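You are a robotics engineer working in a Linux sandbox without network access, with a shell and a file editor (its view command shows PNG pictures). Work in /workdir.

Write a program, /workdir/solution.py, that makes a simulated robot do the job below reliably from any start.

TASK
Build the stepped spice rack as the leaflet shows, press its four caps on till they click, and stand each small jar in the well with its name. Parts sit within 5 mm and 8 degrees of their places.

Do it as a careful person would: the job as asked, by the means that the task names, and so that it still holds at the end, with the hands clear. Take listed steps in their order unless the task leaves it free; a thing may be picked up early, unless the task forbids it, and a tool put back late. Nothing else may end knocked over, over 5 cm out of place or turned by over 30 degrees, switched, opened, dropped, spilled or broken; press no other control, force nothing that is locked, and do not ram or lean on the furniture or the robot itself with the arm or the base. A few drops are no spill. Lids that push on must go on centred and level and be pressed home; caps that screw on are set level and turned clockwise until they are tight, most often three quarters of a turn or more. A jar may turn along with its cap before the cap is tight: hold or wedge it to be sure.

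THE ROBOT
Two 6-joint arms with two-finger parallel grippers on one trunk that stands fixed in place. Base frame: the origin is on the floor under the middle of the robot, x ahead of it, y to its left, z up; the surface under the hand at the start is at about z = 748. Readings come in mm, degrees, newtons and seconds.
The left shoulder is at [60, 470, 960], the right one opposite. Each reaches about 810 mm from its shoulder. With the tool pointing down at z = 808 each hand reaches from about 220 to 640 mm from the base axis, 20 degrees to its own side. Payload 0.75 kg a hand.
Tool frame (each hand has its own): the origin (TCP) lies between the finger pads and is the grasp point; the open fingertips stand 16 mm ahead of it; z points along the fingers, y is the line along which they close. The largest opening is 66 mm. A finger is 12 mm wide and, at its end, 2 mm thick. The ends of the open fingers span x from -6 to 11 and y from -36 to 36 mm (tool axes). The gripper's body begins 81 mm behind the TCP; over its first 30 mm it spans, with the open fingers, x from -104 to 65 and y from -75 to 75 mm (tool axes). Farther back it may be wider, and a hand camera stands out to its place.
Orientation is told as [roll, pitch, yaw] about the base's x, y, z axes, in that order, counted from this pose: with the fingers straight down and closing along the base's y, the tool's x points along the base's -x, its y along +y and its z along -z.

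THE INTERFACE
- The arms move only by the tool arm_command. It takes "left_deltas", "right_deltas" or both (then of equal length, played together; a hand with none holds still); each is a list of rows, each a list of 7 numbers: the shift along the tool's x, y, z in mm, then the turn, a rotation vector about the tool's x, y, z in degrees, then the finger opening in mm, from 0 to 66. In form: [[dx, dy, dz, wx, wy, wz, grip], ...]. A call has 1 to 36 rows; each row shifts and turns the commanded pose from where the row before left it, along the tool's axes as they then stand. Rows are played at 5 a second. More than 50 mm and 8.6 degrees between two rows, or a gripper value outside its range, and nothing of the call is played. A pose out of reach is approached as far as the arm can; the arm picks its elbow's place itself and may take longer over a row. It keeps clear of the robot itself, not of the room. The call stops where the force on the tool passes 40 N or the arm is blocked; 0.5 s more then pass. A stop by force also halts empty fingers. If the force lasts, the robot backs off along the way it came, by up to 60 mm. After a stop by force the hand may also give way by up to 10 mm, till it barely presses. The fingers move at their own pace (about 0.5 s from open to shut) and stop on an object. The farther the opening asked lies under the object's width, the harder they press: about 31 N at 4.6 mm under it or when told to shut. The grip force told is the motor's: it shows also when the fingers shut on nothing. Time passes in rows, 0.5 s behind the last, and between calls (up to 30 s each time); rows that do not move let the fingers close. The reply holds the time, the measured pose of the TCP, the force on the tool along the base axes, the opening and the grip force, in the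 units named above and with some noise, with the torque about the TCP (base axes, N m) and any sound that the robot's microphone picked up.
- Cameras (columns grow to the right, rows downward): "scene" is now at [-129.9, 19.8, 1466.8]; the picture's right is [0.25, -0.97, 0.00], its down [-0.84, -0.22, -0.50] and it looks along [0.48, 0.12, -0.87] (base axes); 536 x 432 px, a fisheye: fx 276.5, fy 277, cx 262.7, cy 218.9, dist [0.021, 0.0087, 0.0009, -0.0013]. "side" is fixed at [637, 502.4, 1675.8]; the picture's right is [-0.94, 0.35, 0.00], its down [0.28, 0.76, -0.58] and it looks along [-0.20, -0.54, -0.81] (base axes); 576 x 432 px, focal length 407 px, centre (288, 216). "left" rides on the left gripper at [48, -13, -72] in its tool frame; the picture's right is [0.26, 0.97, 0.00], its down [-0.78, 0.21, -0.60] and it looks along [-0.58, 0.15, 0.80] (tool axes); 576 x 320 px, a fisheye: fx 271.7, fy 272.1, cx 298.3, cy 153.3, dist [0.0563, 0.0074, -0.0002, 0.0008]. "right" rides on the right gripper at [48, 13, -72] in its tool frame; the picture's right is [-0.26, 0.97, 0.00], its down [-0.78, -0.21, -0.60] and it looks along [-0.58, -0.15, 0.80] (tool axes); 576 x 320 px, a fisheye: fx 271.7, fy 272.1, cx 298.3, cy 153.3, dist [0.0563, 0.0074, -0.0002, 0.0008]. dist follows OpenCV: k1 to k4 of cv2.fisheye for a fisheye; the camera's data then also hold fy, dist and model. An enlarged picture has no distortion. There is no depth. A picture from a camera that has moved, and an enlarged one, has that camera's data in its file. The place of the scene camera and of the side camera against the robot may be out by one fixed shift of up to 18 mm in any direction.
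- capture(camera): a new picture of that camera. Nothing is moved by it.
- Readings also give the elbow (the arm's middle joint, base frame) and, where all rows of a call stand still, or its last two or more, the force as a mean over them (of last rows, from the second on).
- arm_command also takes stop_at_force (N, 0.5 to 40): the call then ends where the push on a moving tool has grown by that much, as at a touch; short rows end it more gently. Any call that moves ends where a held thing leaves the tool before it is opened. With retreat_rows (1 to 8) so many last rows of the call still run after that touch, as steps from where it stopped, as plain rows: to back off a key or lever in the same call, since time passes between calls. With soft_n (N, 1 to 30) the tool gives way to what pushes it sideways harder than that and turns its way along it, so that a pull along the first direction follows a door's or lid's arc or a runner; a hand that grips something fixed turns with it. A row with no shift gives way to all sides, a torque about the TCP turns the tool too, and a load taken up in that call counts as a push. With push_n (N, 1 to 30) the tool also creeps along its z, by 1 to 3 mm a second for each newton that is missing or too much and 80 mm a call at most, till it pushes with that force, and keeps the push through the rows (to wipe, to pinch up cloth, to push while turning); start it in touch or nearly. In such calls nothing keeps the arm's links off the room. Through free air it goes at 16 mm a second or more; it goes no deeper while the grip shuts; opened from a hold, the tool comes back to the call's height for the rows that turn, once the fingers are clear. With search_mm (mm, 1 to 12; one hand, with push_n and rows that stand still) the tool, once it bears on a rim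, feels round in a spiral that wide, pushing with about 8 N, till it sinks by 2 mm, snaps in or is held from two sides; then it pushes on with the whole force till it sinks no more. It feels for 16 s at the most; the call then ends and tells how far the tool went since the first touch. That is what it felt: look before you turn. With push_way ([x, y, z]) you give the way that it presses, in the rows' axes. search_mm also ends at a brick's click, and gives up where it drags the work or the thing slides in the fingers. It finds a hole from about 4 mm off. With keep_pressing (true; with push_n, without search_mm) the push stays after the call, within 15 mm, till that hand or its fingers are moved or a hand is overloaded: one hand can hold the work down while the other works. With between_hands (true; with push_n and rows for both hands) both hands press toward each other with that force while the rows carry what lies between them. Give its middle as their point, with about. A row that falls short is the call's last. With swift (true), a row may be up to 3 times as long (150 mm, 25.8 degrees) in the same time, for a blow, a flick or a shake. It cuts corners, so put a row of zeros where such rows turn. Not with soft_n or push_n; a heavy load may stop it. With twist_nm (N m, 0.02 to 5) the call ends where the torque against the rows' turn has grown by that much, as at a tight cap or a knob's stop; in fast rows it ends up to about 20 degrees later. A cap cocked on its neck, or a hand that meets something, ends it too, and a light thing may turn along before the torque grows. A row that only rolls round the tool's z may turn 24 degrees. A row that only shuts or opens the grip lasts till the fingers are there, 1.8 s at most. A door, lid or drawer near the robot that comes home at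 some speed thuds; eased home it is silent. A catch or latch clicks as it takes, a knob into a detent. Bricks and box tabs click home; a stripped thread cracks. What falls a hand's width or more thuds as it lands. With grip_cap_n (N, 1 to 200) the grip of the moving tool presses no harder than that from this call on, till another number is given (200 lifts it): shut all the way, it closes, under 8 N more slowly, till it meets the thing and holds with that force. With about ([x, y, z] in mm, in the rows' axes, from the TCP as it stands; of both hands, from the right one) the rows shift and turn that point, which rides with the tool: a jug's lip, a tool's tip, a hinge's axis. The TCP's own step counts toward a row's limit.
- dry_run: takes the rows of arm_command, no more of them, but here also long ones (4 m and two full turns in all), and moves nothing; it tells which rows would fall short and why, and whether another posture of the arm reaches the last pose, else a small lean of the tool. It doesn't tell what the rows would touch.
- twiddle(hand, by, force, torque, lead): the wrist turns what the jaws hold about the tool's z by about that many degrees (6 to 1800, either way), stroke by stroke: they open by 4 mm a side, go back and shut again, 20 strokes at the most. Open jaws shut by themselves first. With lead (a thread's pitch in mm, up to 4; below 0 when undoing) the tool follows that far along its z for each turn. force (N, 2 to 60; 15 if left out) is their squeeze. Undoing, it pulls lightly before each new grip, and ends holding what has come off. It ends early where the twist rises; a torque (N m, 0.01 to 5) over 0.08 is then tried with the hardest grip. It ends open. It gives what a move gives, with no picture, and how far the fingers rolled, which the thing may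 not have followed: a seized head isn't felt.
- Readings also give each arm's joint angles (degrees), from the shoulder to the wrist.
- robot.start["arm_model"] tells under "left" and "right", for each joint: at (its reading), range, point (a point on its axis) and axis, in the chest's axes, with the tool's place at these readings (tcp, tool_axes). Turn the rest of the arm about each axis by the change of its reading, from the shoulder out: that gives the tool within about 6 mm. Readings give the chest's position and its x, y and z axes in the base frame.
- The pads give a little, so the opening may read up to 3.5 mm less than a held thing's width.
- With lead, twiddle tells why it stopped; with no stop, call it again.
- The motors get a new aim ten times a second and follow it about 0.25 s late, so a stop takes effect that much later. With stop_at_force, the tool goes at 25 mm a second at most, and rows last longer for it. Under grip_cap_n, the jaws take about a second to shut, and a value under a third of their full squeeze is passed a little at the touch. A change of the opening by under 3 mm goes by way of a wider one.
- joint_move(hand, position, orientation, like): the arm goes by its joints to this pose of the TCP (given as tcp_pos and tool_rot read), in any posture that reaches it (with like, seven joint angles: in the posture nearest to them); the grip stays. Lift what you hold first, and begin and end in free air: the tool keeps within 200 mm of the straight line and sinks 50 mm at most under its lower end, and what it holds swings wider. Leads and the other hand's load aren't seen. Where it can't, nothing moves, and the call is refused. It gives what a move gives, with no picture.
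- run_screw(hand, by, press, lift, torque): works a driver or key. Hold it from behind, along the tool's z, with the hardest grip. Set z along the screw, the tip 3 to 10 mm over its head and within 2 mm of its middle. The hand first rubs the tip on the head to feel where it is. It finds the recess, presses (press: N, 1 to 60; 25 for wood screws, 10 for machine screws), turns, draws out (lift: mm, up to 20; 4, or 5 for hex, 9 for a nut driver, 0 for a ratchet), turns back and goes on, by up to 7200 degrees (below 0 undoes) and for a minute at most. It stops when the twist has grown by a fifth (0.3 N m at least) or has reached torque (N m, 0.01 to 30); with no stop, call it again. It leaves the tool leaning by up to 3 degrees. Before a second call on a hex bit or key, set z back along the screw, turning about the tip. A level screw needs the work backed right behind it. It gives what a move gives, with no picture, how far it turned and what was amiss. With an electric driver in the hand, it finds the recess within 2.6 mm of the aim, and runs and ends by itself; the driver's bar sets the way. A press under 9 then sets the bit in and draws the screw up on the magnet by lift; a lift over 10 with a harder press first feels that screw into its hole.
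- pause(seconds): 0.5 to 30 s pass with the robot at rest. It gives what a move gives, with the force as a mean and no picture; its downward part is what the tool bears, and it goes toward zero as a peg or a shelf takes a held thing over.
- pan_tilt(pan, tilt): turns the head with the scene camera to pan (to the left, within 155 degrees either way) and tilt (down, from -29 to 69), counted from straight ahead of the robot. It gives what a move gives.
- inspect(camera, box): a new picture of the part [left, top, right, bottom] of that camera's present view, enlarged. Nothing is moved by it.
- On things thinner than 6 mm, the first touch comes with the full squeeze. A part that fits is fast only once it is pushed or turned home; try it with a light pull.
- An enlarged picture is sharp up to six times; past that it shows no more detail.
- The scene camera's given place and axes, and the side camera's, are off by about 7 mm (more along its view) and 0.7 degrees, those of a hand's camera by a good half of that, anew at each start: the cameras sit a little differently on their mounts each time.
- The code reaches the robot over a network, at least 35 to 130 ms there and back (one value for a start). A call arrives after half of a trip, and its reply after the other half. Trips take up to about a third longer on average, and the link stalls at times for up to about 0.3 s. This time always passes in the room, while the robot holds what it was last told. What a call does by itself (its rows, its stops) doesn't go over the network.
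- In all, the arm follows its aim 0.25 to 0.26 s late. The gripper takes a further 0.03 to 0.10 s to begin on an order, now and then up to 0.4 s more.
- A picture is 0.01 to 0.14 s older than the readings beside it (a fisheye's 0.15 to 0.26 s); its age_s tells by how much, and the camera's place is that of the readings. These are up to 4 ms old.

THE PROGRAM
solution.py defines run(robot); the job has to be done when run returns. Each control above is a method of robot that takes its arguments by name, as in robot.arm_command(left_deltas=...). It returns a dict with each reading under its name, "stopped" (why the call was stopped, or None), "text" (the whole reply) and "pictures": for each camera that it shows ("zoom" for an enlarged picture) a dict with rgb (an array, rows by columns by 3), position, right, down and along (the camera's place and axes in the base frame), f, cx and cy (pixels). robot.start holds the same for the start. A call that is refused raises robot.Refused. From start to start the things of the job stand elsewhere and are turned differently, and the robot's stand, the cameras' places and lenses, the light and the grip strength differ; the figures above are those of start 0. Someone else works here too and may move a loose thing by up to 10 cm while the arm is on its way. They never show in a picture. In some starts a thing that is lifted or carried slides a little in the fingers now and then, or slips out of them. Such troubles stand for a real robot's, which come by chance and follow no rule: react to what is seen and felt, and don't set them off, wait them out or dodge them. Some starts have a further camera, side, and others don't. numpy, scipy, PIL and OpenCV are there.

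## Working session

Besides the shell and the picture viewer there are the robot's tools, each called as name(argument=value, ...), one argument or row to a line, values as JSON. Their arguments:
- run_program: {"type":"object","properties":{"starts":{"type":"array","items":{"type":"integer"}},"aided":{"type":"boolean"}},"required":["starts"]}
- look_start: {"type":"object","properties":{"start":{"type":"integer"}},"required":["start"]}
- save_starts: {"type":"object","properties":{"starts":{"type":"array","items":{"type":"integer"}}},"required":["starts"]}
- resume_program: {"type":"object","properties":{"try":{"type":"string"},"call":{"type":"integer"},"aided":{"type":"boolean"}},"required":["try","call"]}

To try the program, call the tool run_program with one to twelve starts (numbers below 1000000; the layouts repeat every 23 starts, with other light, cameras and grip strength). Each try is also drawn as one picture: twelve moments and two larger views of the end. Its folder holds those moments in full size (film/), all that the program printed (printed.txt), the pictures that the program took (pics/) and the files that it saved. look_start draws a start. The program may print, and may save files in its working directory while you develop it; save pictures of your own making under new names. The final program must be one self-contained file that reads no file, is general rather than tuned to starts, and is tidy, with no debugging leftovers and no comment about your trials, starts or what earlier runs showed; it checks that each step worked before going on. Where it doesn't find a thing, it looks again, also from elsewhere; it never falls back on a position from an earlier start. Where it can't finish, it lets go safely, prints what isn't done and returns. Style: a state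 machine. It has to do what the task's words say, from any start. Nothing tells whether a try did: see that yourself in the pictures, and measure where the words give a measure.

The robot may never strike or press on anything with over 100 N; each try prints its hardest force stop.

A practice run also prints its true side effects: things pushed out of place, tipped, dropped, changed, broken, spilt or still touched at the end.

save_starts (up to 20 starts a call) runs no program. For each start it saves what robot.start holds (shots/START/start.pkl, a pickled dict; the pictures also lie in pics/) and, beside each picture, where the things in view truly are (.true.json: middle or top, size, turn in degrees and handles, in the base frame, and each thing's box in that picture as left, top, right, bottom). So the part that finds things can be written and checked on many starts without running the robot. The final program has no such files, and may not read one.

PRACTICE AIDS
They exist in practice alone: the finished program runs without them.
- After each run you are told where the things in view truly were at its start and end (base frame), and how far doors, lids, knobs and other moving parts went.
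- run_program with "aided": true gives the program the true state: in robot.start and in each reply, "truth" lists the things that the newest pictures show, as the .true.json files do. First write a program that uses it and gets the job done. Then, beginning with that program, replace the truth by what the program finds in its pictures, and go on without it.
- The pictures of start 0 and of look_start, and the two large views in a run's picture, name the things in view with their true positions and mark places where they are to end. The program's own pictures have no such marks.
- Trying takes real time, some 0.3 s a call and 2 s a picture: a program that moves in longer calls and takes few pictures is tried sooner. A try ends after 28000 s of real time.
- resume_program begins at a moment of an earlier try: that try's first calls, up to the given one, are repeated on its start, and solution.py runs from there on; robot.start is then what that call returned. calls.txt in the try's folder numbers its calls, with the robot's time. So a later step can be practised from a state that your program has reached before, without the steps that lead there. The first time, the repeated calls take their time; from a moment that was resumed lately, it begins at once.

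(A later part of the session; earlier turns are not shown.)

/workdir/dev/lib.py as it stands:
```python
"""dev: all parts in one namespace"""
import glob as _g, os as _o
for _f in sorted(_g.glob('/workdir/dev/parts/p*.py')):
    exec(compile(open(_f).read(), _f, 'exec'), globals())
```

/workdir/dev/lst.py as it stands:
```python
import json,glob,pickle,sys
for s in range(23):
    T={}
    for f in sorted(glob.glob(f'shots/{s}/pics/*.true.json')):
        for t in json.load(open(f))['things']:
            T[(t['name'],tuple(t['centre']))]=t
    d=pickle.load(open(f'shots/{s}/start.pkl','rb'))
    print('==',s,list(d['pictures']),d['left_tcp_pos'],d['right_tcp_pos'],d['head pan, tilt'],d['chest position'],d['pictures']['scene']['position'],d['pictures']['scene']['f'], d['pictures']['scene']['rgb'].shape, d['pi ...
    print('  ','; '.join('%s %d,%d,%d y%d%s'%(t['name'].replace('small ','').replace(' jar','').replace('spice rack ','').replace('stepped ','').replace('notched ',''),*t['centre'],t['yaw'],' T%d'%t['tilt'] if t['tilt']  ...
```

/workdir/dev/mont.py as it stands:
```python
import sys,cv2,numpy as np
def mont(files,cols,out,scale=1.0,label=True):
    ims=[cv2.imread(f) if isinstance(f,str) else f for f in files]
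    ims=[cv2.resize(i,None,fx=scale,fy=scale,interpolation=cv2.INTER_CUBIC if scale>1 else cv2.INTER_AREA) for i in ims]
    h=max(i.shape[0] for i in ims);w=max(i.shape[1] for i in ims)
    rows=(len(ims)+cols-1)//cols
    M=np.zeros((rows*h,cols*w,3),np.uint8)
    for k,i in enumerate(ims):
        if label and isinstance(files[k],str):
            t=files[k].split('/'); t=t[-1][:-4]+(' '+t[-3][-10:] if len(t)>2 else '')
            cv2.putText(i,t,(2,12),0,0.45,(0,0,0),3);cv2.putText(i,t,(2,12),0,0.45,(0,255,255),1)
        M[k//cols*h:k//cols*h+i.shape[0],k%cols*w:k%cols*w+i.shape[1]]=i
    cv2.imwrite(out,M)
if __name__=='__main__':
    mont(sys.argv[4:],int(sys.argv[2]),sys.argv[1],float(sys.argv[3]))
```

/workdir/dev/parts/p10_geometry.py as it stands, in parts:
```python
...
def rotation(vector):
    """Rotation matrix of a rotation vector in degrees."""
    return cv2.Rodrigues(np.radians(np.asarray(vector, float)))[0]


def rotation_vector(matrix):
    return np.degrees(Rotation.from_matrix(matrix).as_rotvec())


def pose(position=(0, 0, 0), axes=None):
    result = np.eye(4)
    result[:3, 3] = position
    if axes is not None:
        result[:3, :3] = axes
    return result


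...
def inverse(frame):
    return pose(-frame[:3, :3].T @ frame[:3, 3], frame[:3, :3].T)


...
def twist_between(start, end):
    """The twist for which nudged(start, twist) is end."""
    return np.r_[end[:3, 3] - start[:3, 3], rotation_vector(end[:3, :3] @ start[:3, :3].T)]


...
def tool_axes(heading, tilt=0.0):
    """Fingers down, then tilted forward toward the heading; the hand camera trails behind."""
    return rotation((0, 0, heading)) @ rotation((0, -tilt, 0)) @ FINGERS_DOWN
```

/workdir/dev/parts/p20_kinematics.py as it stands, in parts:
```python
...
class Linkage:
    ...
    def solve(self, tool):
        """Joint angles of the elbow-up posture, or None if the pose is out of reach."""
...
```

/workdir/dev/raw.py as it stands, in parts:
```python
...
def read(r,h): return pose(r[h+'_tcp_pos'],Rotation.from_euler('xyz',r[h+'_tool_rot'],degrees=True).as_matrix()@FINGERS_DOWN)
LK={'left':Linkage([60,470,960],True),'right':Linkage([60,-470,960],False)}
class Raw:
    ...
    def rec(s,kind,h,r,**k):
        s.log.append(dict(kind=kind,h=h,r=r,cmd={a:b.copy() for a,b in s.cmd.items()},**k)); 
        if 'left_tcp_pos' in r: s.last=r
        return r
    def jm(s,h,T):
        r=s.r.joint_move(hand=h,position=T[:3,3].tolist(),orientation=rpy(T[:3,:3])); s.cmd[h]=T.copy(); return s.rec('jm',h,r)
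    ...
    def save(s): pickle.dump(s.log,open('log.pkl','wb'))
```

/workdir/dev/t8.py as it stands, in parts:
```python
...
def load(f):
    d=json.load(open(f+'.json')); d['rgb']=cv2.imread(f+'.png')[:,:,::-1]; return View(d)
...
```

View /workdir/start0/pics/000_scene.png

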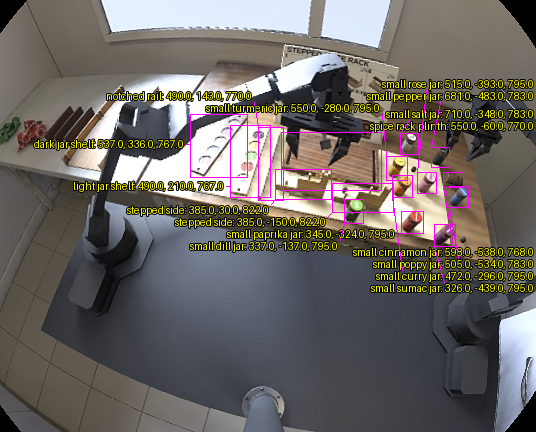

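```bash
cd /workdir; python3 dev/lst.py | cut -c1-260 | head -60; cat solution.py; cat dev/t6.py; cat dev/plot.py
```

```text
== 0 ['scene', 'right', 'left', 'side'] [288.0, 9.8, 1040.0] [434.3, -366.5, 1028.9] [14.5, 60.1] [0.2, -0.0, 960.0] [-129.9   19.8 1466.8] 276.5 (432, 536, 3) 271.7 (320, 576, 3)
   dark shelf 537,336,767 y-11; light shelf 490,210,767 y0; rail 490,143,770 y0; cinnamon 598,-538,768 y-180 T90; curry 472,-296,795 y-166; dill 337,-137,795 y-169; paprika 345,-324,795 y-6; pepper 681,-483,783 y-95; poppy 505,-534,783 y42; rose 515,-393,795 y
== 1 ['scene', 'right', 'left', 'side'] [385.3, 160.1, 974.4] [314.4, -160.5, 1034.4] [-14.9, 40.0] [-0.0, 0.0, 959.9] [-105.5  -27.  1499.4] 276.5 (432, 536, 3) 271.7 (320, 576, 3)
   dark shelf 491,481,767 y-11; light shelf 453,348,767 y0; rail 453,281,770 y0; cinnamon 522,-140,795 y112; curry 598,-308,795 y105; dill 455,-203,795 y3; paprika 620,-225,795 y-132; pepper 371,-305,795 y55; poppy 516,-216,795 y-99; rose 370,-395,783 y-14; sa
== 2 ['scene', 'right', 'left', 'side'] [324.9, 138.6, 1016.8] [372.0, -239.8, 1060.1] [-4.6, 51.5] [-0.1, 0.0, 960.1] [-115.4   -7.4 1479.5] 276.5 (432, 536, 3) 271.7 (320, 576, 3)
   dark shelf 527,481,765 y6 T13; light shelf 490,310,767 y0; rail 490,243,770 y0; cinnamon 701,-255,783 y-94; curry 425,-302,795 y-86; dill 352,-386,795 y-44; paprika 550,-367,795 y48; pepper 621,-253,795 y-135; poppy 715,-337,783 y120; rose 509,-450,783 y159
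== 3 ['scene', 'right', 'left', 'side'] [348.1, 51.2, 972.9] [337.7, -357.6, 997.3] [-8.1, 27.7] [0.2, -0.2, 960.0] [ -93.7  -16.1 1523.1] 276.5 (432, 536, 3) 271.7 (320, 576, 3)
   dark shelf 485,418,766 y26 T6; light shelf 498,245,767 y-1; rail 497,178,770 y-1; cinnamon 619,-247,795 y-109; curry 346,-324,795 y81; dill 589,-512,768 y-1 T90; paprika 427,-528,783 y-16; pepper 730,-466,768 y46 T90; poppy 622,-326,795 y-134; rose 311,-471
== 4 ['scene', 'right', 'left', 'side'] [322.9, 144.1, 1055.9] [335.0, -109.0, 1021.7] [17.6, 33.8] [0.0, 0.0, 960.0] [-101.7   33.4 1511.1] 276.5 (432, 536, 3) 271.7 (320, 576, 3)
   dark shelf 477,532,765 y173 T12; light shelf 440,360,767 y0; rail 440,293,770 y0; cinnamon 526,-272,795 y155; curry 498,-122,795 y-130; dill 446,-400,768 y1 T90; paprika 365,-188,795 y-171; pepper 372,-48,795 y-90; poppy 289,-78,795 y-144; rose 361,-394,768
== 5 ['scene', 'right', 'left', 'side'] [321.3, 145.7, 1026.0] [270.4, -100.0, 1074.9] [-15.0, 42.7] [-0.1, -0.1, 959.9] [-108.1  -26.4 1494.6] 276.5 (432, 536, 3) 271.7 (320, 576, 3)
   dark shelf 526,396,767 y6; light shelf 490,310,767 y0; rail 490,243,770 y0; cinnamon 577,-169,795 y129; curry 577,-435,783 y160; dill 413,-342,795 y-163; paprika 410,-218,795 y178; pepper 386,-438,783 y-122; poppy 611,-246,795 y126; rose 724,-404,768 y77 T9
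== 6 ['scene', 'right', 'left', 'side'] [332.2, 120.1, 1027.3] [365.0, -201.6, 1009.1] [17.0, 68.8] [0.1, 0.0, 960.1] [-144.4   19.1 1455.8] 276.5 (432, 536, 3) 271.7 (320, 576, 3)
   dark shelf 441,497,767 y-3; light shelf 440,360,767 y0; rail 440,293,770 y0; cinnamon 535,-403,768 y-4 T90; curry 437,-384,783 y68; dill 526,-109,795 y169; paprika 348,-388,768 y180 T90; pepper 277,47,795 y-84; poppy 678,-215,768 y-91 T90; rose 646,-281,783
== 7 ['scene', 'right', 'left', 'side'] [351.4, 26.9, 1007.0] [371.9, -343.5, 1027.5] [1.9, 55.8] [0.0, -0.1, 960.1] [-121.1    2.8 1473. ] 276.5 (432, 536, 3) 271.7 (320, 576, 3)
   dark shelf 475,385,766 y-150 T6; light shelf 490,210,767 y0; rail 490,143,770 y0; cinnamon 709,-354,783 y104; curry 690,-419,783 y-128; dill 610,-555,768 y-180 T90; paprika 499,-546,783 y-103; pepper 551,-426,795 y-97; poppy 579,-295,795 y120; rose 447,-554
== 8 ['scene', 'right', 'left', 'side'] [338.6, 99.7, 996.2] [356.2, -217.6, 1069.3] [-10.4, 32.5] [-0.0, 0.0, 960.1] [ -97.4  -20.  1513.7] 276.5 (432, 536, 3) 271.7 (320, 576, 3)
   dark shelf 474,415,767 y-170; light shelf 490,310,767 y0; rail 490,243,770 y0; cinnamon 592,-321,795 y-131; curry 476,-376,795 y79; dill 622,-419,783 y37; paprika 559,-171,795 y16; pepper 354,-422,783 y-66; poppy 699,-375,783 y-65; rose 548,-435,783 y146; s
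== 9 ['scene', 'right', 'left', 'side'] [346.8, 63.6, 1021.9] [359.5, -211.9, 998.4] [-10.7, 49.3] [0.0, -0.0, 959.9] [-114.   -17.6 1483.1] 276.5 (432, 536, 3) 271.7 (320, 576, 3)
   dark shelf 484,352,767 y1; light shelf 485,262,767 y1; rail 487,195,770 y1; cinnamon 626,-225,795 y-107; curry 449,-544,783 y0; dill 686,-453,783 y180; paprika 627,-299,795 y-98; pepper 615,-499,768 y-179 T90; poppy 512,-292,795 y-78; rose 691,-344,783 y-67
== 10 ['scene', 'right', 'left', 'side'] [351.8, 0.8, 972.6] [339.3, -323.9, 1075.8] [-10.1, 55.6] [-0.1, 0.1, 960.0] [-122.   -15.1 1473.3] 276.5 (432, 536, 3) 271.7 (320, 576, 3)
   dark shelf 548,365,767 y22; light shelf 484,209,767 y0; rail 484,142,770 y0; cinnamon 471,-430,795 y-145; curry 403,-295,795 y105; dill 320,-478,795 y-116; paprika 498,-265,795 y106; pepper 322,-67,795 y-101; poppy 673,-337,783 y-93; rose 545,-561,768 y176 
== 11 ['scene', 'right', 'left', 'side'] [267.2, 110.8, 1080.5] [358.5, -213.5, 1032.6] [17.4, 53.5] [0.0, -0.0, 959.9] [-121.8   26.6 1476.6] 276.5 (432, 536, 3) 271.7 (320, 576, 3)
   dark shelf 447,536,763 y-177 T13; light shelf 450,377,767 y-170; rail 486,293,770 y0; cinnamon 408,-172,795 y173; curry 511,-289,795 y163; dill 345,-146,795 y-155; paprika 377,-389,783 y-8; pepper 620,-150,795 y50; poppy 494,-388,783 y4; rose 595,-306,795 y
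== 12 ['scene', 'right', 'left', 'side'] [335.8, 107.1, 1029.1] [382.6, -165.1, 975.2] [20.5, 39.4] [0.0, 0.0, 960.1] [-108.    37.  1500.6] 276.5 (432, 536, 3) 271.7 (320, 576, 3)
   dark shelf 540,450,767 y0; light shelf 540,360,767 y0; rail 540,293,770 y0; cinnamon 695,-370,783 y81; curry 686,-306,795 y-78; dill 399,-224,795 y131; paprika 421,-378,783 y14; pepper 474,-195,795 y28; poppy 602,-271,795 y-18; rose 387,-310,795 y-29; salt 
== 13 ['scene', 'right', 'left', 'side'] [351.3, 19.2, 972.4] [415.8, -380.4, 1094.9] [-13.4, 34.6] [0.0, 0.1, 960.0] [-100.2  -25.4 1509.6] 276.5 (432, 536, 3) 271.7 (320, 576, 3)
   dark shelf 440,350,767 y0; light shelf 440,260,767 y0; rail 440,193,770 y0; cinnamon 520,-388,795 y57; curry 421,-414,795 y-173; dill 515,-503,768 y1 T90; paprika 507,-320,795 y149; pepper 354,-258,795 y-10; poppy 585,-502,768 y-2 T90; rose 665,-266,783 y-8
== 14 ['scene', 'right', 'left', 'side'] [284.4, 49.9, 1059.5] [305.8, -176.0, 1085.9] [-10.6, 35.4] [-0.0, 0.0, 960.1] [ -99.7  -20.1 1508. ] 276.5 (432, 536, 3) 271.7 (320, 576, 3)
   dark shelf 606,518,767 y155; light shelf 529,364,767 y0; rail 530,297,770 y0; cinnamon 635,-123,795 y117; curry 511,-272,795 y-52; dill 499,-382,783 y-5; paprika 402,-320,795 y-135; pepper 541,-192,795 y100; poppy 584,-269,795 y139; rose 761,-189,783 y91; s
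== 15 ['scene', 'right', 'left', 'side'] [333.8, 114.0, 1042.8] [331.3, -120.1, 1007.5] [17.8, 51.0] [0.1, 0.2, 960.1] [-118.9   28.2 1480.5] 276.5 (432, 536, 3) 271.7 (320, 576, 3)
   dark shelf 511,452,767 y177; light shelf 440,360,767 y0; rail 440,293,770 y0; cinnamon 542,-200,795 y37; curry 395,-296,795 y32; dill 353,-126,795 y2; paprika 566,-362,783 y136; pepper 494,-297,795 y101; poppy 490,-125,795 y-105; rose 333,-373,783 y-179; sa
== 16 ['scene', 'right', 'left', 'side'] [283.7, 49.3, 1039.6] [359.0, -212.6, 1050.4] [15.2, 68.8] [0.0, -0.1, 959.9] [-143.9   17.1 1455.8] 276.5 (432, 536, 3) 271.7 (320, 576, 3)
   dark shelf 540,400,767 y0; light shelf 540,310,767 y0; rail 540,243,770 y0; cinnamon 745,-235,783 y-35; curry 509,-373,795 y96; dill 516,-312,795 y-76; paprika 606,-427,783 y134; pepper 584,-314,795 y-84; poppy 372,-438,783 y-121; rose 536,-435,783 y-151; s
== 17 ['scene', 'right', 'left', 'side'] [346.6, 63.5, 973.8] [357.0, -216.6, 1053.2] [-13.0, 67.7] [0.0, 0.0, 960.0] [-141.5  -15.1 1456.9] 276.5 (432, 536, 3) 271.7 (320, 576, 3)
   dark shelf 453,425,767 y-160; light shelf 449,269,767 y-1; rail 448,202,770 y-1; cinnamon 650,-477,768 y44 T90; curry 287,-250,795 y-105; dill 416,-488,783 y138; paprika 599,-231,795 y178; pepper 305,-497,783 y-37; poppy 408,-210,795 y-82; rose 536,-324,795
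== 18 ['scene', 'right', 'left', 'side'] [335.8, 108.6, 974.4] [354.0, -221.0, 1068.1] [19.2, 40.9] [0.1, -0.0, 960.0] [-108.6   34.3 1497.9] 276.5 (432, 536, 3) 271.7 (320, 576, 3)
   dark shelf 438,526,766 y143 T6; light shelf 440,360,767 y0; rail 440,293,770 y0; cinnamon 518,-114,795 y-39; curry 291,36,795 y19; dill 501,-212,795 y164; paprika 429,-388,783 y-170; pepper 368,-321,795 y-9; poppy 655,-264,783 y-163; rose 288,-179,795 y-121
== 19 ['scene', 'right', 'left', 'side'] [335.8, 106.9, 1005.2] [309.8, -169.0, 1081.2] [-12.7, 34.2] [-0.2, -0.0, 960.0] [ -99.5  -24.2 1510.4] 276.5 (432, 536, 3) 271.7 (320, 576, 3)
   dark shelf 581,502,767 y-171; light shelf 553,348,767 y-2; rail 552,281,770 y-2; cinnamon 393,-206,795 y-12; curry 533,-224,795 y128; dill 557,-148,795 y115; paprika 595,-422,783 y116; pepper 451,-286,795 y-142; poppy 671,-381,783 y146; rose 372,-137,795 y-
== 20 ['scene', 'right', 'left', 'side'] [350.2, 34.8, 1014.7] [374.2, -360.9, 999.8] [-1.8, 38.2] [-0.1, 0.0, 960.2] [-100.4   -3.4 1502.7] 276.5 (432, 536, 3) 271.7 (320, 576, 3)
   dark shelf 412,410,767 y178; light shelf 546,274,767 y178; rail 424,195,770 y-178; cinnamon 650,-376,783 y56; curry 472,-382,795 y-17; dill 275,-227,795 y-68; paprika 500,-306,795 y-84; pepper 332,-315,795 y-10; poppy 668,-300,783 y104; rose 551,-437,795 y1
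== 21 ['scene', 'right', 'left', 'side'] [386.0, 156.9, 973.9] [324.7, -137.6, 1019.7] [-19.7, 41.9] [-0.1, 0.0, 960.0] [-109.9  -34.9 1496. ] 276.5 (432, 536, 3) 271.7 (320, 576, 3)
   dark shelf 540,483,766 y-136 T5; light shelf 493,307,767 y0; rail 493,240,770 y0; cinnamon 500,-454,768 y180 T90; curry 410,-447,768 y179 T90; dill 315,-416,783 y95; paprika 421,-248,795 y-94; pepper 509,-204,795 y-168; poppy 549,-290,795 y177; rose 651,-23
== 22 ['scene', 'right', 'left', 'side'] [344.7, 70.4, 1012.3] [402.2, -269.0, 1061.8] [19.3, 50.2] [0.0, -0.0, 959.7] [-118.7   30.9 1481.7] 276.5 (432, 536, 3) 271.7 (320, 576, 3)
   dark shelf 490,400,767 y0; light shelf 490,310,767 y0; rail 490,243,770 y0; cinnamon 397,-351,795 y-26; curry 670,-410,783 y170; dill 491,-313,795 y77; paprika 583,-367,795 y110; pepper 697,-310,783 y-71; poppy 349,-278,795 y177; rose 473,-182,795 y149; sal
import sys; sys.path.insert(0,'/workdir/dev')
from raw import *
def both(R,Ts,still=0):
    k={}
    for h,T in Ts.items():
        M=nudged(R.cmd[h],twist_between(R.cmd[h],T)/2); k[h+'_deltas']=[]
        for N in (M,T):
            D=inverse(R.cmd[h])@N; k[h+'_deltas']+=[[*map(float,D[:3,3]),*map(float,rotation_vector(D[:3,:3])),66]]; R.cmd[h]=N
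    return R.rec('both','',R.r.arm_command(**k))
def run(robot):
  R=Raw(robot)
  try:
    for X,hd,tl in [([400,300,900],0,0),([600,200,950],-35,30),([300,480,900],-70,25),([520,150,960],-90,25)]:
        q={}
        for h,s in (('left',1),('right',-1)):
            T=pose(np.array(X)*[1,s,1],tool_axes(hd*s,tl)); q[h]=LK[h].solve(T); R.jm(h,T)
        amp=np.array([.5,1.6,1.4,1,1,1])
        for a in list(np.linspace(0,1,7)[1:])+list(np.linspace(1,-1,13)[1:])+list(np.linspace(-1,1,13)[1:])+[1,1,-1,1,-.5,.5,-1,-1]:
            both(R,{h:LK[h].forward(q[h]+a*amp*([1,1,-1,1,1,1] if h=='left' else 1)) for h in HANDS})
        R.rec('both','',robot.pause(seconds=5))
    for h,s in (('left',1),('right',-1)):
        R.jm(h,pose([380,300*s,900],tool_axes(-20*s,-5)))
        for g in (66,40,16,66):
            R.go(h,R.cmd[h],grip=g,still=4); R.zoom(h,[98,0,498,320])
        R.zoom(h,[98,0,498,200]); R.zoom(h,[138,0,458,160])
  finally: R.save()
import sys; sys.path.insert(0,'/workdir/dev')
from kitparam import *
out=pickle.load(open('/workdir/dev/views.pkl','rb'))
def grav(lk,q):
    T,P,A=lk.chain(q)
    masses=[(0.8,(P[1]+P[2])/2,2),(0.7,P[2]*.45+P[3]*.55,3),(0.9,T[:3,3]-120*T[:3,2]-10*T[:3,0],6)]
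    g=np.zeros(6)
    for m,c,n in masses:
        for j in range(n): g[j]+=np.cross(c-P[j],[0,0,-9.81*m])@A[j]/1000
    return g
def feats(lk,T,e,h,terms,prev=None):
    q=lk.solve(T); J=lk.jacobian(q); F=[J]; S=[np.ones(6)*3]
    R=T[:3,:3]; F.append(np.kron(np.eye(2),R)); S.append([4,4,4,.6,.6,.6])
    if 'base' in terms:
        r=T[:3,3]-lk.shoulder; B=np.eye(6); B[:3,3:]=np.radians(np.cross(np.eye(3),r)).T; F.append(B); S.append([2,2,2,.3,.3,.3])
    if 'grav' in terms: F.append((J*grav(lk,q))[:,1:]); S.append([.3,.3,1,1,1])
    if 'sgrav' in terms: F.append((J*np.tanh(grav(lk,q)/.05))[:,3:5]); S.append([.5,.5])
    if 'lin' in terms: F.append(J*(q-[40,25,80,0,70,0])/57.3); S.append(np.ones(6)*1)
    if 'back' in terms:
        d=lk.solve(e['cmd'][h])-q; F.append(J*np.clip((d-[0,-.9,-.6,0,0,0])/[.1,.55,.35,.15,.1,.15],-1,1)); S.append(np.ones(6)*.3)
    return np.hstack(F),np.concatenate(S)
W=np.array([1,1,1,3,3,3])/.4
for terms in [[],['grav'],['grav','base'],['grav','lin'],['grav','back'],['grav','sgrav'],['grav','lin','back','base']]:
  print(terms); A_=[]
  for (run,h),res in out.items():
    if h=='scene': continue
    H=np.array([twist_between(inverse(res[0][1])@res[0][0].told,inverse(T)@v.told) for v,T,e in res])
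    X=[];Y=[]
    for v,T,e in res:
        f,S=feats(LK[h],T,e,h,terms); X.append(f*S*W[:,None]); Y.append(twist_between(T,v.frame@inverse(v.told)@T)*W)
    X=np.array(X);Y=np.array(Y); w=np.ones(len(X))
    for it in range(6):
        A=(X*w[:,None,None]).reshape(-1,X.shape[2]); c=np.linalg.solve(A.T@A+np.eye(A.shape[1]),A.T@(Y*w[:,None]).ravel())
        r=Y-X@c; w=1/np.sqrt(1+(r**2).mean(1)/9)
    r=r/W; ok=w>.6; A_.append(r[ok])
    if len(terms) in(1,4): print('  ',run,h,ok.sum(),r[ok].std(0),'\n      ',(c*S))
  print('  all',np.vstack(A_).std(0), 'H std',H.std(0))
import cv2,numpy as np
COL=[(255,0,0),(0,0,255),(0,150,0),(200,0,200),(0,160,220),(0,0,0),(160,160,0),(120,120,120)]
def plot(series,w=400,h=260,title='',dots=True):
    im=np.full((h,w,3),255,np.uint8)
    xs=np.concatenate([s[0] for s in series]);ys=np.concatenate([s[1] for s in series])
    x0,x1,y0,y1=xs.min(),xs.max()+1e-9,ys.min(),ys.max()+1e-9
    f=lambda x,y:np.c_[40+(np.array(x)-x0)/(x1-x0)*(w-50),h-20-(np.array(y)-y0)/(y1-y0)*(h-40)].round().astype(np.int32)
    for v in np.linspace(y0,y1,5):
        p=f([x0,x1],[v,v]); cv2.line(im,tuple(p[0]),tuple(p[1]),(225,225,225)); cv2.putText(im,'%.2f'%v,(0,p[0,1]+4),0,.35,(0,0,0))
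    for v in np.linspace(x0,x1,5): cv2.putText(im,'%.1f'%v,(f([v],[y0])[0,0]-14,h-4),0,.35,(0,0,0))
    for k,(x,y) in enumerate(series):
        p=f(x,y); cv2.polylines(im,[p],False,COL[k%8],1,cv2.LINE_AA)
        if dots:
            for a in p: cv2.circle(im,tuple(a),2,COL[k%8],-1)
    cv2.putText(im,title,(45,12),0,.45,(0,0,0)); return im
```

```bash
cd /workdir; cat > dev/t10.py <<'E'
import sys; sys.path.insert(0,'/workdir/dev')
from viz import *
L=pickle.load(open('runs/010_start3/log.pkl','rb'))
B=[e for e in L if e['kind']=='both']
for k in (1,):
  for h in ('right',):
    q0=None
    for e in B[39*k:39*k+39]:
        q=LK[h].solve(read(e['r'],h)); c=LK[h].solve(e['cmd'][h])
        if q0 is None: q0=q.copy()
        print('%.1f'%e['r']['time_s'],c-q0,q-q0,c-q)
print(B[50]['r']['text'])
E
python3 dev/t10.py
```

```text
52.2 [-0.06 -0.36 -0.87  0.1   0.06  0.05] [0. 0. 0. 0. 0. 0.] [-0.06 -0.36 -0.87  0.1   0.06  0.05]
53.2 [ 0.02 -0.09 -0.64  0.27  0.22  0.21] [ 0.03  0.13  0.02 -0.06  0.04  0.05] [-0.01 -0.22 -0.65  0.33  0.18  0.16]
54.3 [ 0.1   0.18 -0.4   0.44  0.39  0.38] [ 0.03  0.42 -0.02  0.04  0.22  0.06] [ 0.07 -0.25 -0.38  0.4   0.17  0.32]
55.3 [ 0.19  0.44 -0.17  0.6   0.56  0.55] [0.12 0.64 0.17 0.16 0.22 0.83] [ 0.07 -0.2  -0.34  0.44  0.34 -0.28]
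56.4 [0.27 0.71 0.06 0.77 0.72 0.71] [0.13 1.14 0.37 0.45 0.68 0.8 ] [ 0.14 -0.43 -0.3   0.32  0.04 -0.08]
57.4 [0.35 0.98 0.3  0.94 0.89 0.88] [0.22 1.27 0.57 0.5  0.86 0.92] [ 0.14 -0.29 -0.27  0.44  0.03 -0.04]
58.4 [0.27 0.71 0.06 0.77 0.72 0.71] [0.25 1.3  0.8  0.61 0.72 0.86] [ 0.02 -0.59 -0.74  0.17  0.01 -0.14]
59.4 [ 0.19  0.44 -0.17  0.6   0.56  0.55] [0.25 1.42 0.32 0.59 0.97 0.9 ] [-0.07 -0.98 -0.49  0.01 -0.42 -0.35]
60.5 [ 0.1   0.18 -0.4   0.44  0.39  0.38] [0.26 1.37 0.35 0.45 0.57 0.36] [-0.16 -1.2  -0.76 -0.01 -0.18  0.02]
61.6 [ 0.02 -0.09 -0.64  0.27  0.22  0.21] [ 0.08  1.44  0.16  0.5   0.31 -0.02] [-0.06 -1.53 -0.8  -0.23 -0.09  0.23]
62.6 [-0.06 -0.36 -0.87  0.1   0.06  0.05] [-0.02  1.28  0.17  0.38  0.13 -0.02] [-0.05 -1.64 -1.04 -0.27 -0.08  0.06]
63.8 [-0.15 -0.62 -1.1  -0.06 -0.11 -0.12] [-0.06  1.33 -0.3   0.24  0.23 -0.2 ] [-0.09 -1.96 -0.81 -0.3  -0.34  0.08]
64.8 [-0.23 -0.89 -1.34 -0.23 -0.28 -0.29] [-0.11  1.27 -0.46 -0.06  0.09 -0.21] [-0.12 -2.16 -0.88 -0.16 -0.37 -0.08]
66.0 [-0.31 -1.16 -1.57 -0.4  -0.44 -0.45] [-0.18  0.86 -0.7  -0.21 -0.4  -0.39] [-0.13 -2.02 -0.87 -0.18 -0.04 -0.06]
67.0 [-0.4  -1.42 -1.8  -0.56 -0.61 -0.62] [-0.18  0.81 -1.19 -0.6  -0.34 -0.35] [-0.22 -2.23 -0.62  0.04 -0.27 -0.27]
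68.0 [-0.48 -1.69 -2.04 -0.73 -0.78 -0.79] [-0.2   0.79 -1.79 -0.88 -0.07 -0.4 ] [-0.28 -2.48 -0.25  0.15 -0.71 -0.39]
69.0 [-0.56 -1.96 -2.27 -0.9  -0.94 -0.95] [-0.33  0.36 -1.81 -1.01 -0.37 -0.72] [-0.24 -2.32 -0.46  0.11 -0.57 -0.23]
70.1 [-0.65 -2.22 -2.5  -1.06 -1.11 -1.12] [-0.48  0.09 -1.75 -1.05 -0.8  -1.05] [-0.17 -2.31 -0.75 -0.01 -0.31 -0.07]
71.1 [-0.56 -1.96 -2.27 -0.9  -0.94 -0.95] [-0.49  0.   -1.82 -1.16 -0.75 -0.63] [-0.07 -1.96 -0.46  0.27 -0.19 -0.32]
72.1 [-0.48 -1.69 -2.04 -0.73 -0.78 -0.79] [-0.5  -0.03 -1.74 -0.74 -1.02 -0.65] [ 0.02 -1.66 -0.29  0.01  0.24 -0.13]
73.2 [-0.4  -1.42 -1.8  -0.56 -0.61 -0.62] [-0.49 -0.02 -1.63 -0.67 -0.72 -0.62] [ 0.09 -1.41 -0.17  0.11  0.11 -0.  ]
74.2 [-0.31 -1.16 -1.57 -0.4  -0.44 -0.45] [-0.46 -0.04 -1.55 -0.55 -0.14 -0.6 ] [ 0.15 -1.12 -0.02  0.16 -0.31  0.15]
75.2 [-0.23 -0.89 -1.34 -0.23 -0.28 -0.29] [-0.47  0.04 -1.23 -0.06 -0.24 -0.62] [ 0.23 -0.93 -0.1  -0.17 -0.04  0.33]
76.2 [-0.15 -0.62 -1.1  -0.06 -0.11 -0.12] [-0.31 -0.03 -0.81 -0.08 -0.28 -0.5 ] [ 0.17 -0.59 -0.29  0.02  0.17  0.38]
77.2 [-0.06 -0.36 -0.87  0.1   0.06  0.05] [-0.28  0.07 -0.69  0.06 -0.07 -0.41] [ 0.22 -0.42 -0.18  0.05  0.13  0.46]
78.3 [ 0.02 -0.09 -0.64  0.27  0.22  0.21] [-0.27  0.32 -0.52  0.3  -0.05 -0.34] [ 0.29 -0.41 -0.12 -0.03  0.28  0.55]
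79.3 [ 0.1   0.18 -0.4   0.44  0.39  0.38] [-0.08  0.75 -0.21  0.44  0.66 -0.04] [ 0.19 -0.57 -0.19 -0.   -0.27  0.42]
80.3 [ 0.19  0.44 -0.17  0.6   0.56  0.55] [ 0.07  0.86 -0.04  0.39  0.45  0.64] [ 0.12 -0.42 -0.13  0.22  0.11 -0.09]
81.3 [0.27 0.71 0.06 0.77 0.72 0.71] [0.07 0.9  0.55 0.58 0.35 0.65] [ 0.2  -0.19 -0.49  0.19  0.37  0.06]
82.5 [0.35 0.98 0.3  0.94 0.89 0.88] [0.22 1.62 0.5  0.74 1.32 0.94] [ 0.14 -0.64 -0.21  0.2  -0.43 -0.06]
83.5 [0.35 0.98 0.3  0.94 0.89 0.88] [0.22 1.65 0.45 0.73 1.34 0.95] [ 0.13 -0.67 -0.16  0.2  -0.45 -0.07]
84.5 [0.35 0.98 0.3  0.94 0.89 0.88] [0.23 1.66 0.44 0.73 1.35 0.97] [ 0.12 -0.68 -0.14  0.21 -0.46 -0.09]
85.5 [-0.65 -2.22 -2.5  -1.06 -1.11 -1.12] [-0.56  0.05 -1.76 -0.88 -0.71 -1.23] [-0.09 -2.27 -0.74 -0.19 -0.4   0.12]
86.6 [0.35 0.98 0.3  0.94 0.89 0.88] [ 0.19  1.45 -0.26  0.64  1.24  0.68] [ 0.16 -0.48  0.56  0.3  -0.35  0.2 ]
87.6 [-0.4  -1.42 -1.8  -0.56 -0.61 -0.62] [-0.21  1.17 -1.66 -0.49  0.1  -0.35] [-0.19 -2.59 -0.14 -0.07 -0.71 -0.27]
88.7 [ 0.1   0.18 -0.4   0.44  0.39  0.38] [-0.08  1.14 -0.86  0.31  0.38  0.24] [ 0.19 -0.97  0.46  0.12  0.01  0.15]
89.8 [-0.65 -2.22 -2.5  -1.06 -1.11 -1.12] [-0.47  0.27 -2.22 -1.31 -0.66 -0.85] [-0.18 -2.49 -0.29  0.25 -0.45 -0.27]
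90.8 [-0.65 -2.22 -2.5  -1.06 -1.11 -1.12] [-0.48  0.31 -2.39 -1.38 -0.53 -0.89] [-0.17 -2.53 -0.11  0.32 -0.58 -0.23]
96.4 [-0.65 -2.22 -2.5  -1.06 -1.11 -1.12] [-0.48  0.11 -2.56 -1.41 -0.58 -0.82] [-0.17 -2.34  0.06  0.35 -0.53 -0.29]
time_s: 63.8
left_tcp_pos: [597.9, 198.7, 930.3]
left_tool_rot: [-0.4, -27.9, -35.0]
left_wrist_force: [7.7, -4.9, -2.1]
left_wrist_torque: [-0.17, -0.23, 0.05]
left_width: 66.0
left_finger_force: 0.1
left_joint angles: [25.1, 34.3, 0.0, 68.7, 6.5, 49.7, -13.0]
left_elbow: [258.9, 377.3, 1172.8]
right_tcp_pos: [594.5, -200.6, 923.6]
right_tool_rot: [0.9, -27.0, 34.7]
right_wrist_force: [-1.9, -1.0, -4.0]
right_wrist_torque: [0.08, 0.17, -0.01]
right_width: 66.0
right_finger_force: 0.0
right_joint angles: [25.0, 34.3, 0.0, 69.7, 6.9, 49.7, -13.1]
right_elbow: [260.8, -378.0, 1174.2]
left joints allow a turn about the tool's z of: [160.0, -180.0]
right joints allow a turn about the tool's z of: [180.0, -160.0]
chest position: [0.2, -0.2, 960.0]
chest axes: [[1.0, 0.0, 0.0], [0.0, 1.0, 0.0], [0.0, 0.0, 1.0]]
head pan, tilt: [-8.1, 27.7]
```

```bash
cd /workdir; cat > solution.py <<'E'
import sys; sys.path.insert(0,'/workdir/dev')
from raw import *
def both(R,rows,tag,**kw):
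    k={}
    for h in HANDS:
        k[h+'_deltas']=[[float(x) for x in r]+[66] for r in rows]
        for r in rows: R.cmd[h]=R.cmd[h]@pose(r[:3],rotation(r[3:]))
    return R.rec('both',tag,R.r.arm_command(**k,**kw))
def run(robot):
  R=Raw(robot); Z=[0]*6
  try:
    for X,hd,tl in [([500,200,930],-35,15)]:
        for h,s in (('left',1),('right',-1)):
            R.jm(h,pose(np.array(X)*[1,s,1],tool_axes(hd*s,tl)))
        for i in range(8): both(R,[[.01*(-1)**i,0,0,0,0,0]],'tiny')
        for i in range(8): both(R,[[.2*(-1)**i,0,0,0,0,0]],'small')
        for i in range(6): both(R,[[.01*(-1)**i,0,0,0,0,0]]*10,'tiny10')
        for n,st in ((1,0),(1,4),(10,0)):
            for i in range(6):
                both(R,[[0,0,-25,0,0,0]],'away'); both(R,[[0,0,25/n,0,0,0]]*n+[Z]*st,'app%d_%d'%(n,st))
        for i in range(6):
            both(R,[[0,0,-25,0,0,0]],'away'); both(R,[[0,0,20,0,0,0],[0,0,3,0,0,0],[0,0,1,0,0,0],[0,0,.5,0,0,0],[0,0,.3,0,0,0],[0,0,.2,0,0,0]],'ease')
        for i in range(6):
            both(R,[[0,0,-25,0,0,0]],'away'); both(R,[[0,0,25,0,0,0]],'sf',stop_at_force=30)
  finally: R.save()
E
```

```text
(no output)
```

run_program(
  starts=[3],
)

```text
start 3: the program ran to its end; ended at 108 s after 84 calls; force stops 0; side effects: none; picture: runs/011_start3/film.png
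truly, at the start (base frame, mm): spice rack plinth middle [553.0, -26.0, 770.0], turned -91.0 degrees; stepped side middle [390.0, 67.0, 822.0], turned 179.0 degrees; stepped side middle [386.0, -113.0, 822.0], turned 179.0 degrees; small salt jar middle [333.0, -156.0, 795.0], turned -9.0 degrees; small paprika jar middle [427.0, -528.0, 783.0], turned -16.0 degrees; small dill jar middle [589.0, -512.0, 768.0], turned -1.0 degrees; small turmeric jar middle [410.0, -245.0, 795.0], turned 50.0 degrees; small pepper jar middle [730.0, -466.0, 768.0], turned 46.0 degrees; light jar shelf middle [498.0, 245.0, 767.0], turned -1.0 degrees; small cinnamon jar middle [619.0, -247.0, 795.0], turned -109.0 degrees; small poppy jar middle [622.0, -326.0, 795.0], turned -134.0 degrees; small curry jar middle [346.0, -324.0, 795.0], turned 81.0 degrees; small sumac jar middle [428.0, -313.0, 795.0], turned -172.0 degrees; small rose jar middle [311.0, -471.0, 783.0], turned -139.0 degrees; dark jar shelf middle [485.0, 418.0, 766.0], turned 26.0 degrees; notched rail middle [497.0, 178.0, 770.0], turned -1.0 degrees
truly, at the end (base frame, mm): spice rack plinth middle [553.0, -26.0, 770.0], turned -91.0 degrees; stepped side middle [390.0, 67.0, 822.0], turned 179.0 degrees; stepped side middle [386.0, -113.0, 822.0], turned 179.0 degrees; small salt jar middle [333.0, -156.0, 795.0], turned -9.0 degrees; small paprika jar middle [427.0, -528.0, 783.0], turned -16.0 degrees; small dill jar middle [589.0, -512.0, 768.0], turned -1.0 degrees; small turmeric jar middle [410.0, -245.0, 795.0], turned 50.0 degrees; small pepper jar middle [730.0, -466.0, 768.0], turned 46.0 degrees; light jar shelf middle [498.0, 245.0, 767.0], turned -1.0 degrees; small cinnamon jar middle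 [619.0, -247.0, 795.0], turned -109.0 degrees; small poppy jar middle [622.0, -326.0, 795.0], turned -134.0 degrees; small curry jar middle [346.0, -324.0, 795.0], turned 81.0 degrees; small sumac jar middle [428.0, -313.0, 795.0], turned -172.0 degrees; small rose jar middle [311.0, -471.0, 783.0], turned -139.0 degrees; dark jar shelf middle [485.0, 418.0, 766.0], turned 26.0 degrees; notched rail middle [497.0, 178.0, 770.0], turned -1.0 degrees
```

```bash
cd /workdir; cat > dev/t10.py <<'E'
import sys,glob; sys.path.insert(0,'/workdir/dev')
from viz import *
L=pickle.load(open(sorted(glob.glob('runs/*'))[-1]+'/log.pkl','rb'))
B=[e for e in L if e['kind']=='both']
for e in B:
    if e['h']=='away': continue
    h='right'
    q=LK[h].solve(read(e['r'],h)); c=LK[h].solve(e['cmd'][h])
    print('%-8s%.1f'%(e['h'],e['r']['time_s']),c-q,twist_between(e['cmd'][h],read(e['r'],h)))
E
python3 dev/t10.py
```

```text
tiny    4.0 [-0.08 -0.18 -1.12  0.31 -0.19 -0.42] [-5.29 -3.39 -8.3  -0.94  1.17 -0.22]
tiny    4.9 [-0.12 -0.21 -1.06  0.31 -0.11 -0.45] [-5.   -2.9  -8.2  -0.88  1.09 -0.22]
tiny    5.7 [-0.12 -0.23 -1.01  0.31 -0.15 -0.45] [-4.89 -2.79 -8.1  -0.88  1.09 -0.22]
tiny    6.5 [-0.12 -0.26 -0.94  0.31 -0.19 -0.45] [-4.7  -2.7  -8.   -0.88  1.09 -0.22]
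tiny    7.3 [-0.12 -0.28 -0.88  0.32 -0.22 -0.46] [-4.59 -2.59 -7.9  -0.88  1.09 -0.22]
tiny    8.2 [-0.1  -0.26 -0.98  0.3  -0.05 -0.42] [-4.4  -2.7  -8.1  -0.82  1.01 -0.22]
tiny    9.0 [-0.09 -0.27 -0.94  0.3  -0.08 -0.42] [-4.29 -2.69 -8.   -0.82  1.01 -0.22]
tiny    9.8 [-0.14 -0.28 -0.9   0.43 -0.1  -0.53] [-4.2  -2.6  -7.9  -0.9   0.96 -0.25]
small   10.6 [-0.1  -0.37 -0.83  0.3  -0.09 -0.43] [-3.94 -2.39 -8.25 -0.82  1.01 -0.22]
small   11.4 [-0.14 -0.35 -0.84  0.43 -0.08 -0.54] [-4.   -2.4  -8.2  -0.9   0.96 -0.25]
small   12.3 [-0.16 -0.4  -0.76  0.43 -0.12 -0.55] [-3.84 -2.19 -8.15 -0.9   0.96 -0.25]
small   13.1 [-0.16 -0.32 -0.89  0.43  0.03 -0.55] [-3.9  -2.2  -8.1  -0.85  0.87 -0.25]
small   13.9 [-0.16 -0.38 -0.77  0.43 -0.03 -0.56] [-3.64 -1.99 -7.95 -0.85  0.87 -0.25]
small   14.7 [-0.14 -0.35 -0.8   0.39 -0.03 -0.42] [-3.7  -2.1  -7.9  -0.85  0.87 -0.15]
small   15.6 [-0.15 -0.41 -0.69  0.4  -0.07 -0.43] [-3.44 -1.89 -7.85 -0.85  0.87 -0.15]
small   16.4 [-0.13 -0.44 -0.62  0.39 -0.12 -0.41] [-3.2  -1.9  -7.7  -0.85  0.87 -0.15]
tiny10  19.0 [-0.13 -0.44 -0.62  0.38 -0.03 -0.41] [-2.92 -1.74 -7.57 -0.79  0.79 -0.15]
tiny10  21.7 [-0.12 -0.44 -0.63  0.38 -0.   -0.4 ] [-2.9  -1.8  -7.7  -0.79  0.79 -0.15]
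tiny10  24.3 [-0.13 -0.49 -0.57  0.38 -0.02 -0.4 ] [-2.72 -1.64 -7.77 -0.79  0.79 -0.15]
tiny10  26.9 [-0.12 -0.49 -0.59  0.38  0.   -0.39] [-2.7  -1.7  -7.9  -0.79  0.79 -0.15]
tiny10  29.6 [-0.13 -0.5  -0.58  0.38 -0.   -0.4 ] [-2.72 -1.64 -7.87 -0.79  0.79 -0.15]
tiny10  32.2 [-0.12 -0.5  -0.6   0.38  0.02 -0.39] [-2.7  -1.7  -8.   -0.79  0.79 -0.15]
app1_0  33.9 [-0.1   0.15 -0.55  0.21 -0.09 -0.3 ] [-2.6  -1.3  -2.   -0.37  0.35 -0.13]
app1_0  35.5 [-0.09  0.24 -0.78  0.21  0.05 -0.28] [-3.1  -1.7  -2.4  -0.37  0.35 -0.13]
app1_0  37.2 [-0.12 -0.09 -0.42  0.24 -0.17 -0.32] [-2.5  -1.1  -3.5  -0.48  0.52 -0.13]
app1_0  38.9 [-0.1   0.05 -0.4   0.22 -0.24 -0.31] [-2.5  -1.2  -2.1  -0.42  0.44 -0.13]
app1_0  40.5 [-0.11 -0.1  -0.38  0.23 -0.21 -0.32] [-2.4  -1.1  -3.3  -0.48  0.52 -0.13]
app1_0  42.2 [-0.07 -0.07 -0.36  0.22 -0.25 -0.28] [-2.3  -1.4  -3.   -0.48  0.52 -0.13]
app1_4  44.6 [-0.1  -0.12 -0.57  0.21  0.21 -0.29] [-2.   -0.9  -4.3  -0.37  0.35 -0.13]
app1_4  47.0 [-0.1  -0.37 -0.24  0.24 -0.18 -0.3 ] [-1.8  -0.9  -4.9  -0.54  0.6  -0.13]
app1_4  49.5 [-0.08 -0.36 -0.17  0.21  0.04 -0.27] [-0.8  -0.4  -4.2  -0.37  0.35 -0.13]
app1_4  51.9 [-0.1  -0.31 -0.16  0.22 -0.12 -0.3 ] [-1.3  -0.5  -3.8  -0.42  0.44 -0.13]
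app1_4  54.4 [-0.11 -0.27 -0.15  0.23 -0.16 -0.31] [-1.4  -0.5  -3.5  -0.42  0.44 -0.13]
app1_4  56.8 [-0.09 -0.21 -0.09  0.21 -0.19 -0.28] [-1.1  -0.5  -2.6  -0.37  0.35 -0.13]
app10_0 60.3 [-0.02 -0.22 -0.34  0.09 -0.14 -0.16] [-1.9  -1.2  -4.1  -0.4   0.57 -0.1 ]
app10_0 63.7 [-0.05 -0.17 -0.3   0.21 -0.12 -0.24] [-1.6  -1.2  -3.4  -0.42  0.44 -0.13]
app10_0 67.2 [-0.08 -0.1  -0.31  0.22 -0.18 -0.28] [-1.9  -1.1  -2.9  -0.42  0.44 -0.13]
app10_0 70.6 [-0.03 -0.17 -0.2   0.09 -0.23 -0.17] [-1.6  -0.9  -2.9  -0.34  0.49 -0.1 ]
app10_0 74.1 [-0.02 -0.26 -0.19  0.08 -0.14 -0.15] [-1.3  -0.9  -3.6  -0.34  0.49 -0.1 ]
app10_0 77.5 [ 0.02 -0.19 -0.16  0.06 -0.15 -0.11] [-1.   -1.   -2.8  -0.29  0.41 -0.1 ]
ease    80.2 [-0.01 -0.19 -0.25  0.08 -0.16 -0.14] [-1.5  -1.1  -3.3  -0.34  0.49 -0.1 ]
ease    82.8 [-0.02 -0.17 -0.16  0.07 -0.17 -0.15] [-1.2  -0.8  -2.6  -0.29  0.41 -0.1 ]
ease    85.4 [-0.03 -0.3  -0.29  0.2  -0.   -0.22] [-1.2  -1.1  -4.4  -0.42  0.44 -0.13]
ease    88.1 [ 0.01 -0.28 -0.35  0.09 -0.17 -0.12] [-1.9  -1.6  -4.7  -0.46  0.66 -0.1 ]
ease    90.7 [-0.   -0.27 -0.36  0.09 -0.16 -0.14] [-2.   -1.5  -4.7  -0.46  0.66 -0.1 ]
ease    93.5 [ 0.03 -0.19 -0.51  0.06  0.1  -0.09] [-1.7  -1.6  -4.6  -0.34  0.49 -0.1 ]
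sf      95.9 [ 0.04 -0.25 -0.33  0.09 -0.31 -0.09] [-2.1  -2.   -4.5  -0.52  0.74 -0.1 ]
sf      98.3 [ 0.04 -0.51 -0.08  0.07 -0.1  -0.09] [-0.6  -1.   -5.2  -0.4   0.57 -0.1 ]
sf      100.8 [ 0.01 -0.58  0.21  0.18 -0.12 -0.17] [ 0.6  -0.4  -4.1  -0.37  0.35 -0.13]
sf      103.2 [-0.03 -0.59  0.23  0.19 -0.13 -0.22] [ 0.5  -0.1  -4.1  -0.37  0.35 -0.13]
sf      105.8 [-0.01 -0.09 -0.2   0.19 -0.2  -0.2 ] [-1.2  -1.3  -2.2  -0.37  0.35 -0.13]
sf      108.2 [-0.02 -0.01 -0.3   0.19 -0.18 -0.21] [-1.6  -1.4  -2.   -0.37  0.35 -0.13]
```

```bash
cd /workdir; python3 - <<'E'
s=open('solution.py').read()
a=s.index("        for i in range(8): both(R,[[.01"); b=s.index("  finally")
s=s[:a]+'''        both(R,[[0,0,-20,0,0,0]],'away'); both(R,[[0,0,20,0,0,3]],'start')
        for i in range(10): both(R,[[0,0,0,0,0,2]],'roll2')
        for i in range(10): both(R,[[0,0,0,0,0,.3]],'roll.3')
        for i in range(10): both(R,[[0,0,0,0,0,.1]],'roll.1')
        both(R,[[0,0,-20,0,0,0]],'away'); both(R,[[0,0,20,0,0,0]],'start')
        for i in range(10): both(R,[[0,0,2,0,0,0]],'z2')
        for i in range(10): both(R,[[0,0,.5,0,0,0]],'z.5')
        for i in range(10): both(R,[[0,0,.5,0,0,.05]],'z.5r')
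        both(R,[[0,10,0,0,0,0]],'start')
        for i in range(10): both(R,[[0,.5,0,0,0,0]],'y.5')
'''+s[b:]
open('solution.py','w').write(s)
E
cat > dev/t10.py <<'E'
import sys,glob; sys.path.insert(0,'/workdir/dev')
from viz import *
L=pickle.load(open(sorted(glob.glob('runs/*'))[-1]+'/log.pkl','rb'))
B=[e for e in L if e['kind']=='both']
np.set_printoptions(precision=1)
for e in B:
    if e['h']=='away': continue
    D=[inverse(e['cmd'][h])@read(e['r'],h) for h in HANDS]
    print('%-7s'%(e['h']),*[' '.join('%.1f'%x for x in np.r_[d[:3,3],rotation_vector(d[:3,:3])])+' |' for d in D])
E
```

```text
(no output)
```

run_program(
  starts=[3],
)

```text
start 3: the program ran to its end; ended at 65 s after 77 calls; force stops 0; side effects: none; picture: runs/012_start3/film.png
truly, at the start (base frame, mm): spice rack plinth middle [553.0, -26.0, 770.0], turned -91.0 degrees; stepped side middle [390.0, 67.0, 822.0], turned 179.0 degrees; stepped side middle [386.0, -113.0, 822.0], turned 179.0 degrees; small salt jar middle [333.0, -156.0, 795.0], turned -9.0 degrees; small paprika jar middle [427.0, -528.0, 783.0], turned -16.0 degrees; small dill jar middle [589.0, -512.0, 768.0], turned -1.0 degrees; small turmeric jar middle [410.0, -245.0, 795.0], turned 50.0 degrees; small pepper jar middle [730.0, -466.0, 768.0], turned 46.0 degrees; light jar shelf middle [498.0, 245.0, 767.0], turned -1.0 degrees; small cinnamon jar middle [619.0, -247.0, 795.0], turned -109.0 degrees; small poppy jar middle [622.0, -326.0, 795.0], turned -134.0 degrees; small curry jar middle [346.0, -324.0, 795.0], turned 81.0 degrees; small sumac jar middle [428.0, -313.0, 795.0], turned -172.0 degrees; small rose jar middle [311.0, -471.0, 783.0], turned -139.0 degrees;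 dark jar shelf middle [485.0, 418.0, 766.0], turned 26.0 degrees; notched rail middle [497.0, 178.0, 770.0], turned -1.0 degrees
truly, at the end (base frame, mm): spice rack plinth middle [553.0, -26.0, 770.0], turned -91.0 degrees; stepped side middle [390.0, 67.0, 822.0], turned 179.0 degrees; stepped side middle [386.0, -113.0, 822.0], turned 179.0 degrees; small salt jar middle [333.0, -156.0, 795.0], turned -9.0 degrees; small paprika jar middle [427.0, -528.0, 783.0], turned -16.0 degrees; small dill jar middle [589.0, -512.0, 768.0], turned -1.0 degrees; small turmeric jar middle [410.0, -245.0, 795.0], turned 50.0 degrees; small pepper jar middle [730.0, -466.0, 768.0], turned 46.0 degrees; light jar shelf middle [498.0, 245.0, 767.0], turned -1.0 degrees; small cinnamon jar middle [619.0, -247.0, 795.0], turned -109.0 degrees; small poppy jar middle [622.0, -326.0, 795.0], turned -134.0 degrees; small curry jar middle [346.0, -324.0, 795.0], turned 81.0 degrees; small sumac jar middle [428.0, -313.0, 795.0], turned -172.0 degrees; small rose jar middle [311.0, -471.0, 783.0], turned -139.0 degrees; dark jar shelf middle [485.0, 418.0, 766.0], turned 26.0 degrees; notched rail middle [497.0, 178.0, 770.0], turned -1.0 degrees
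```

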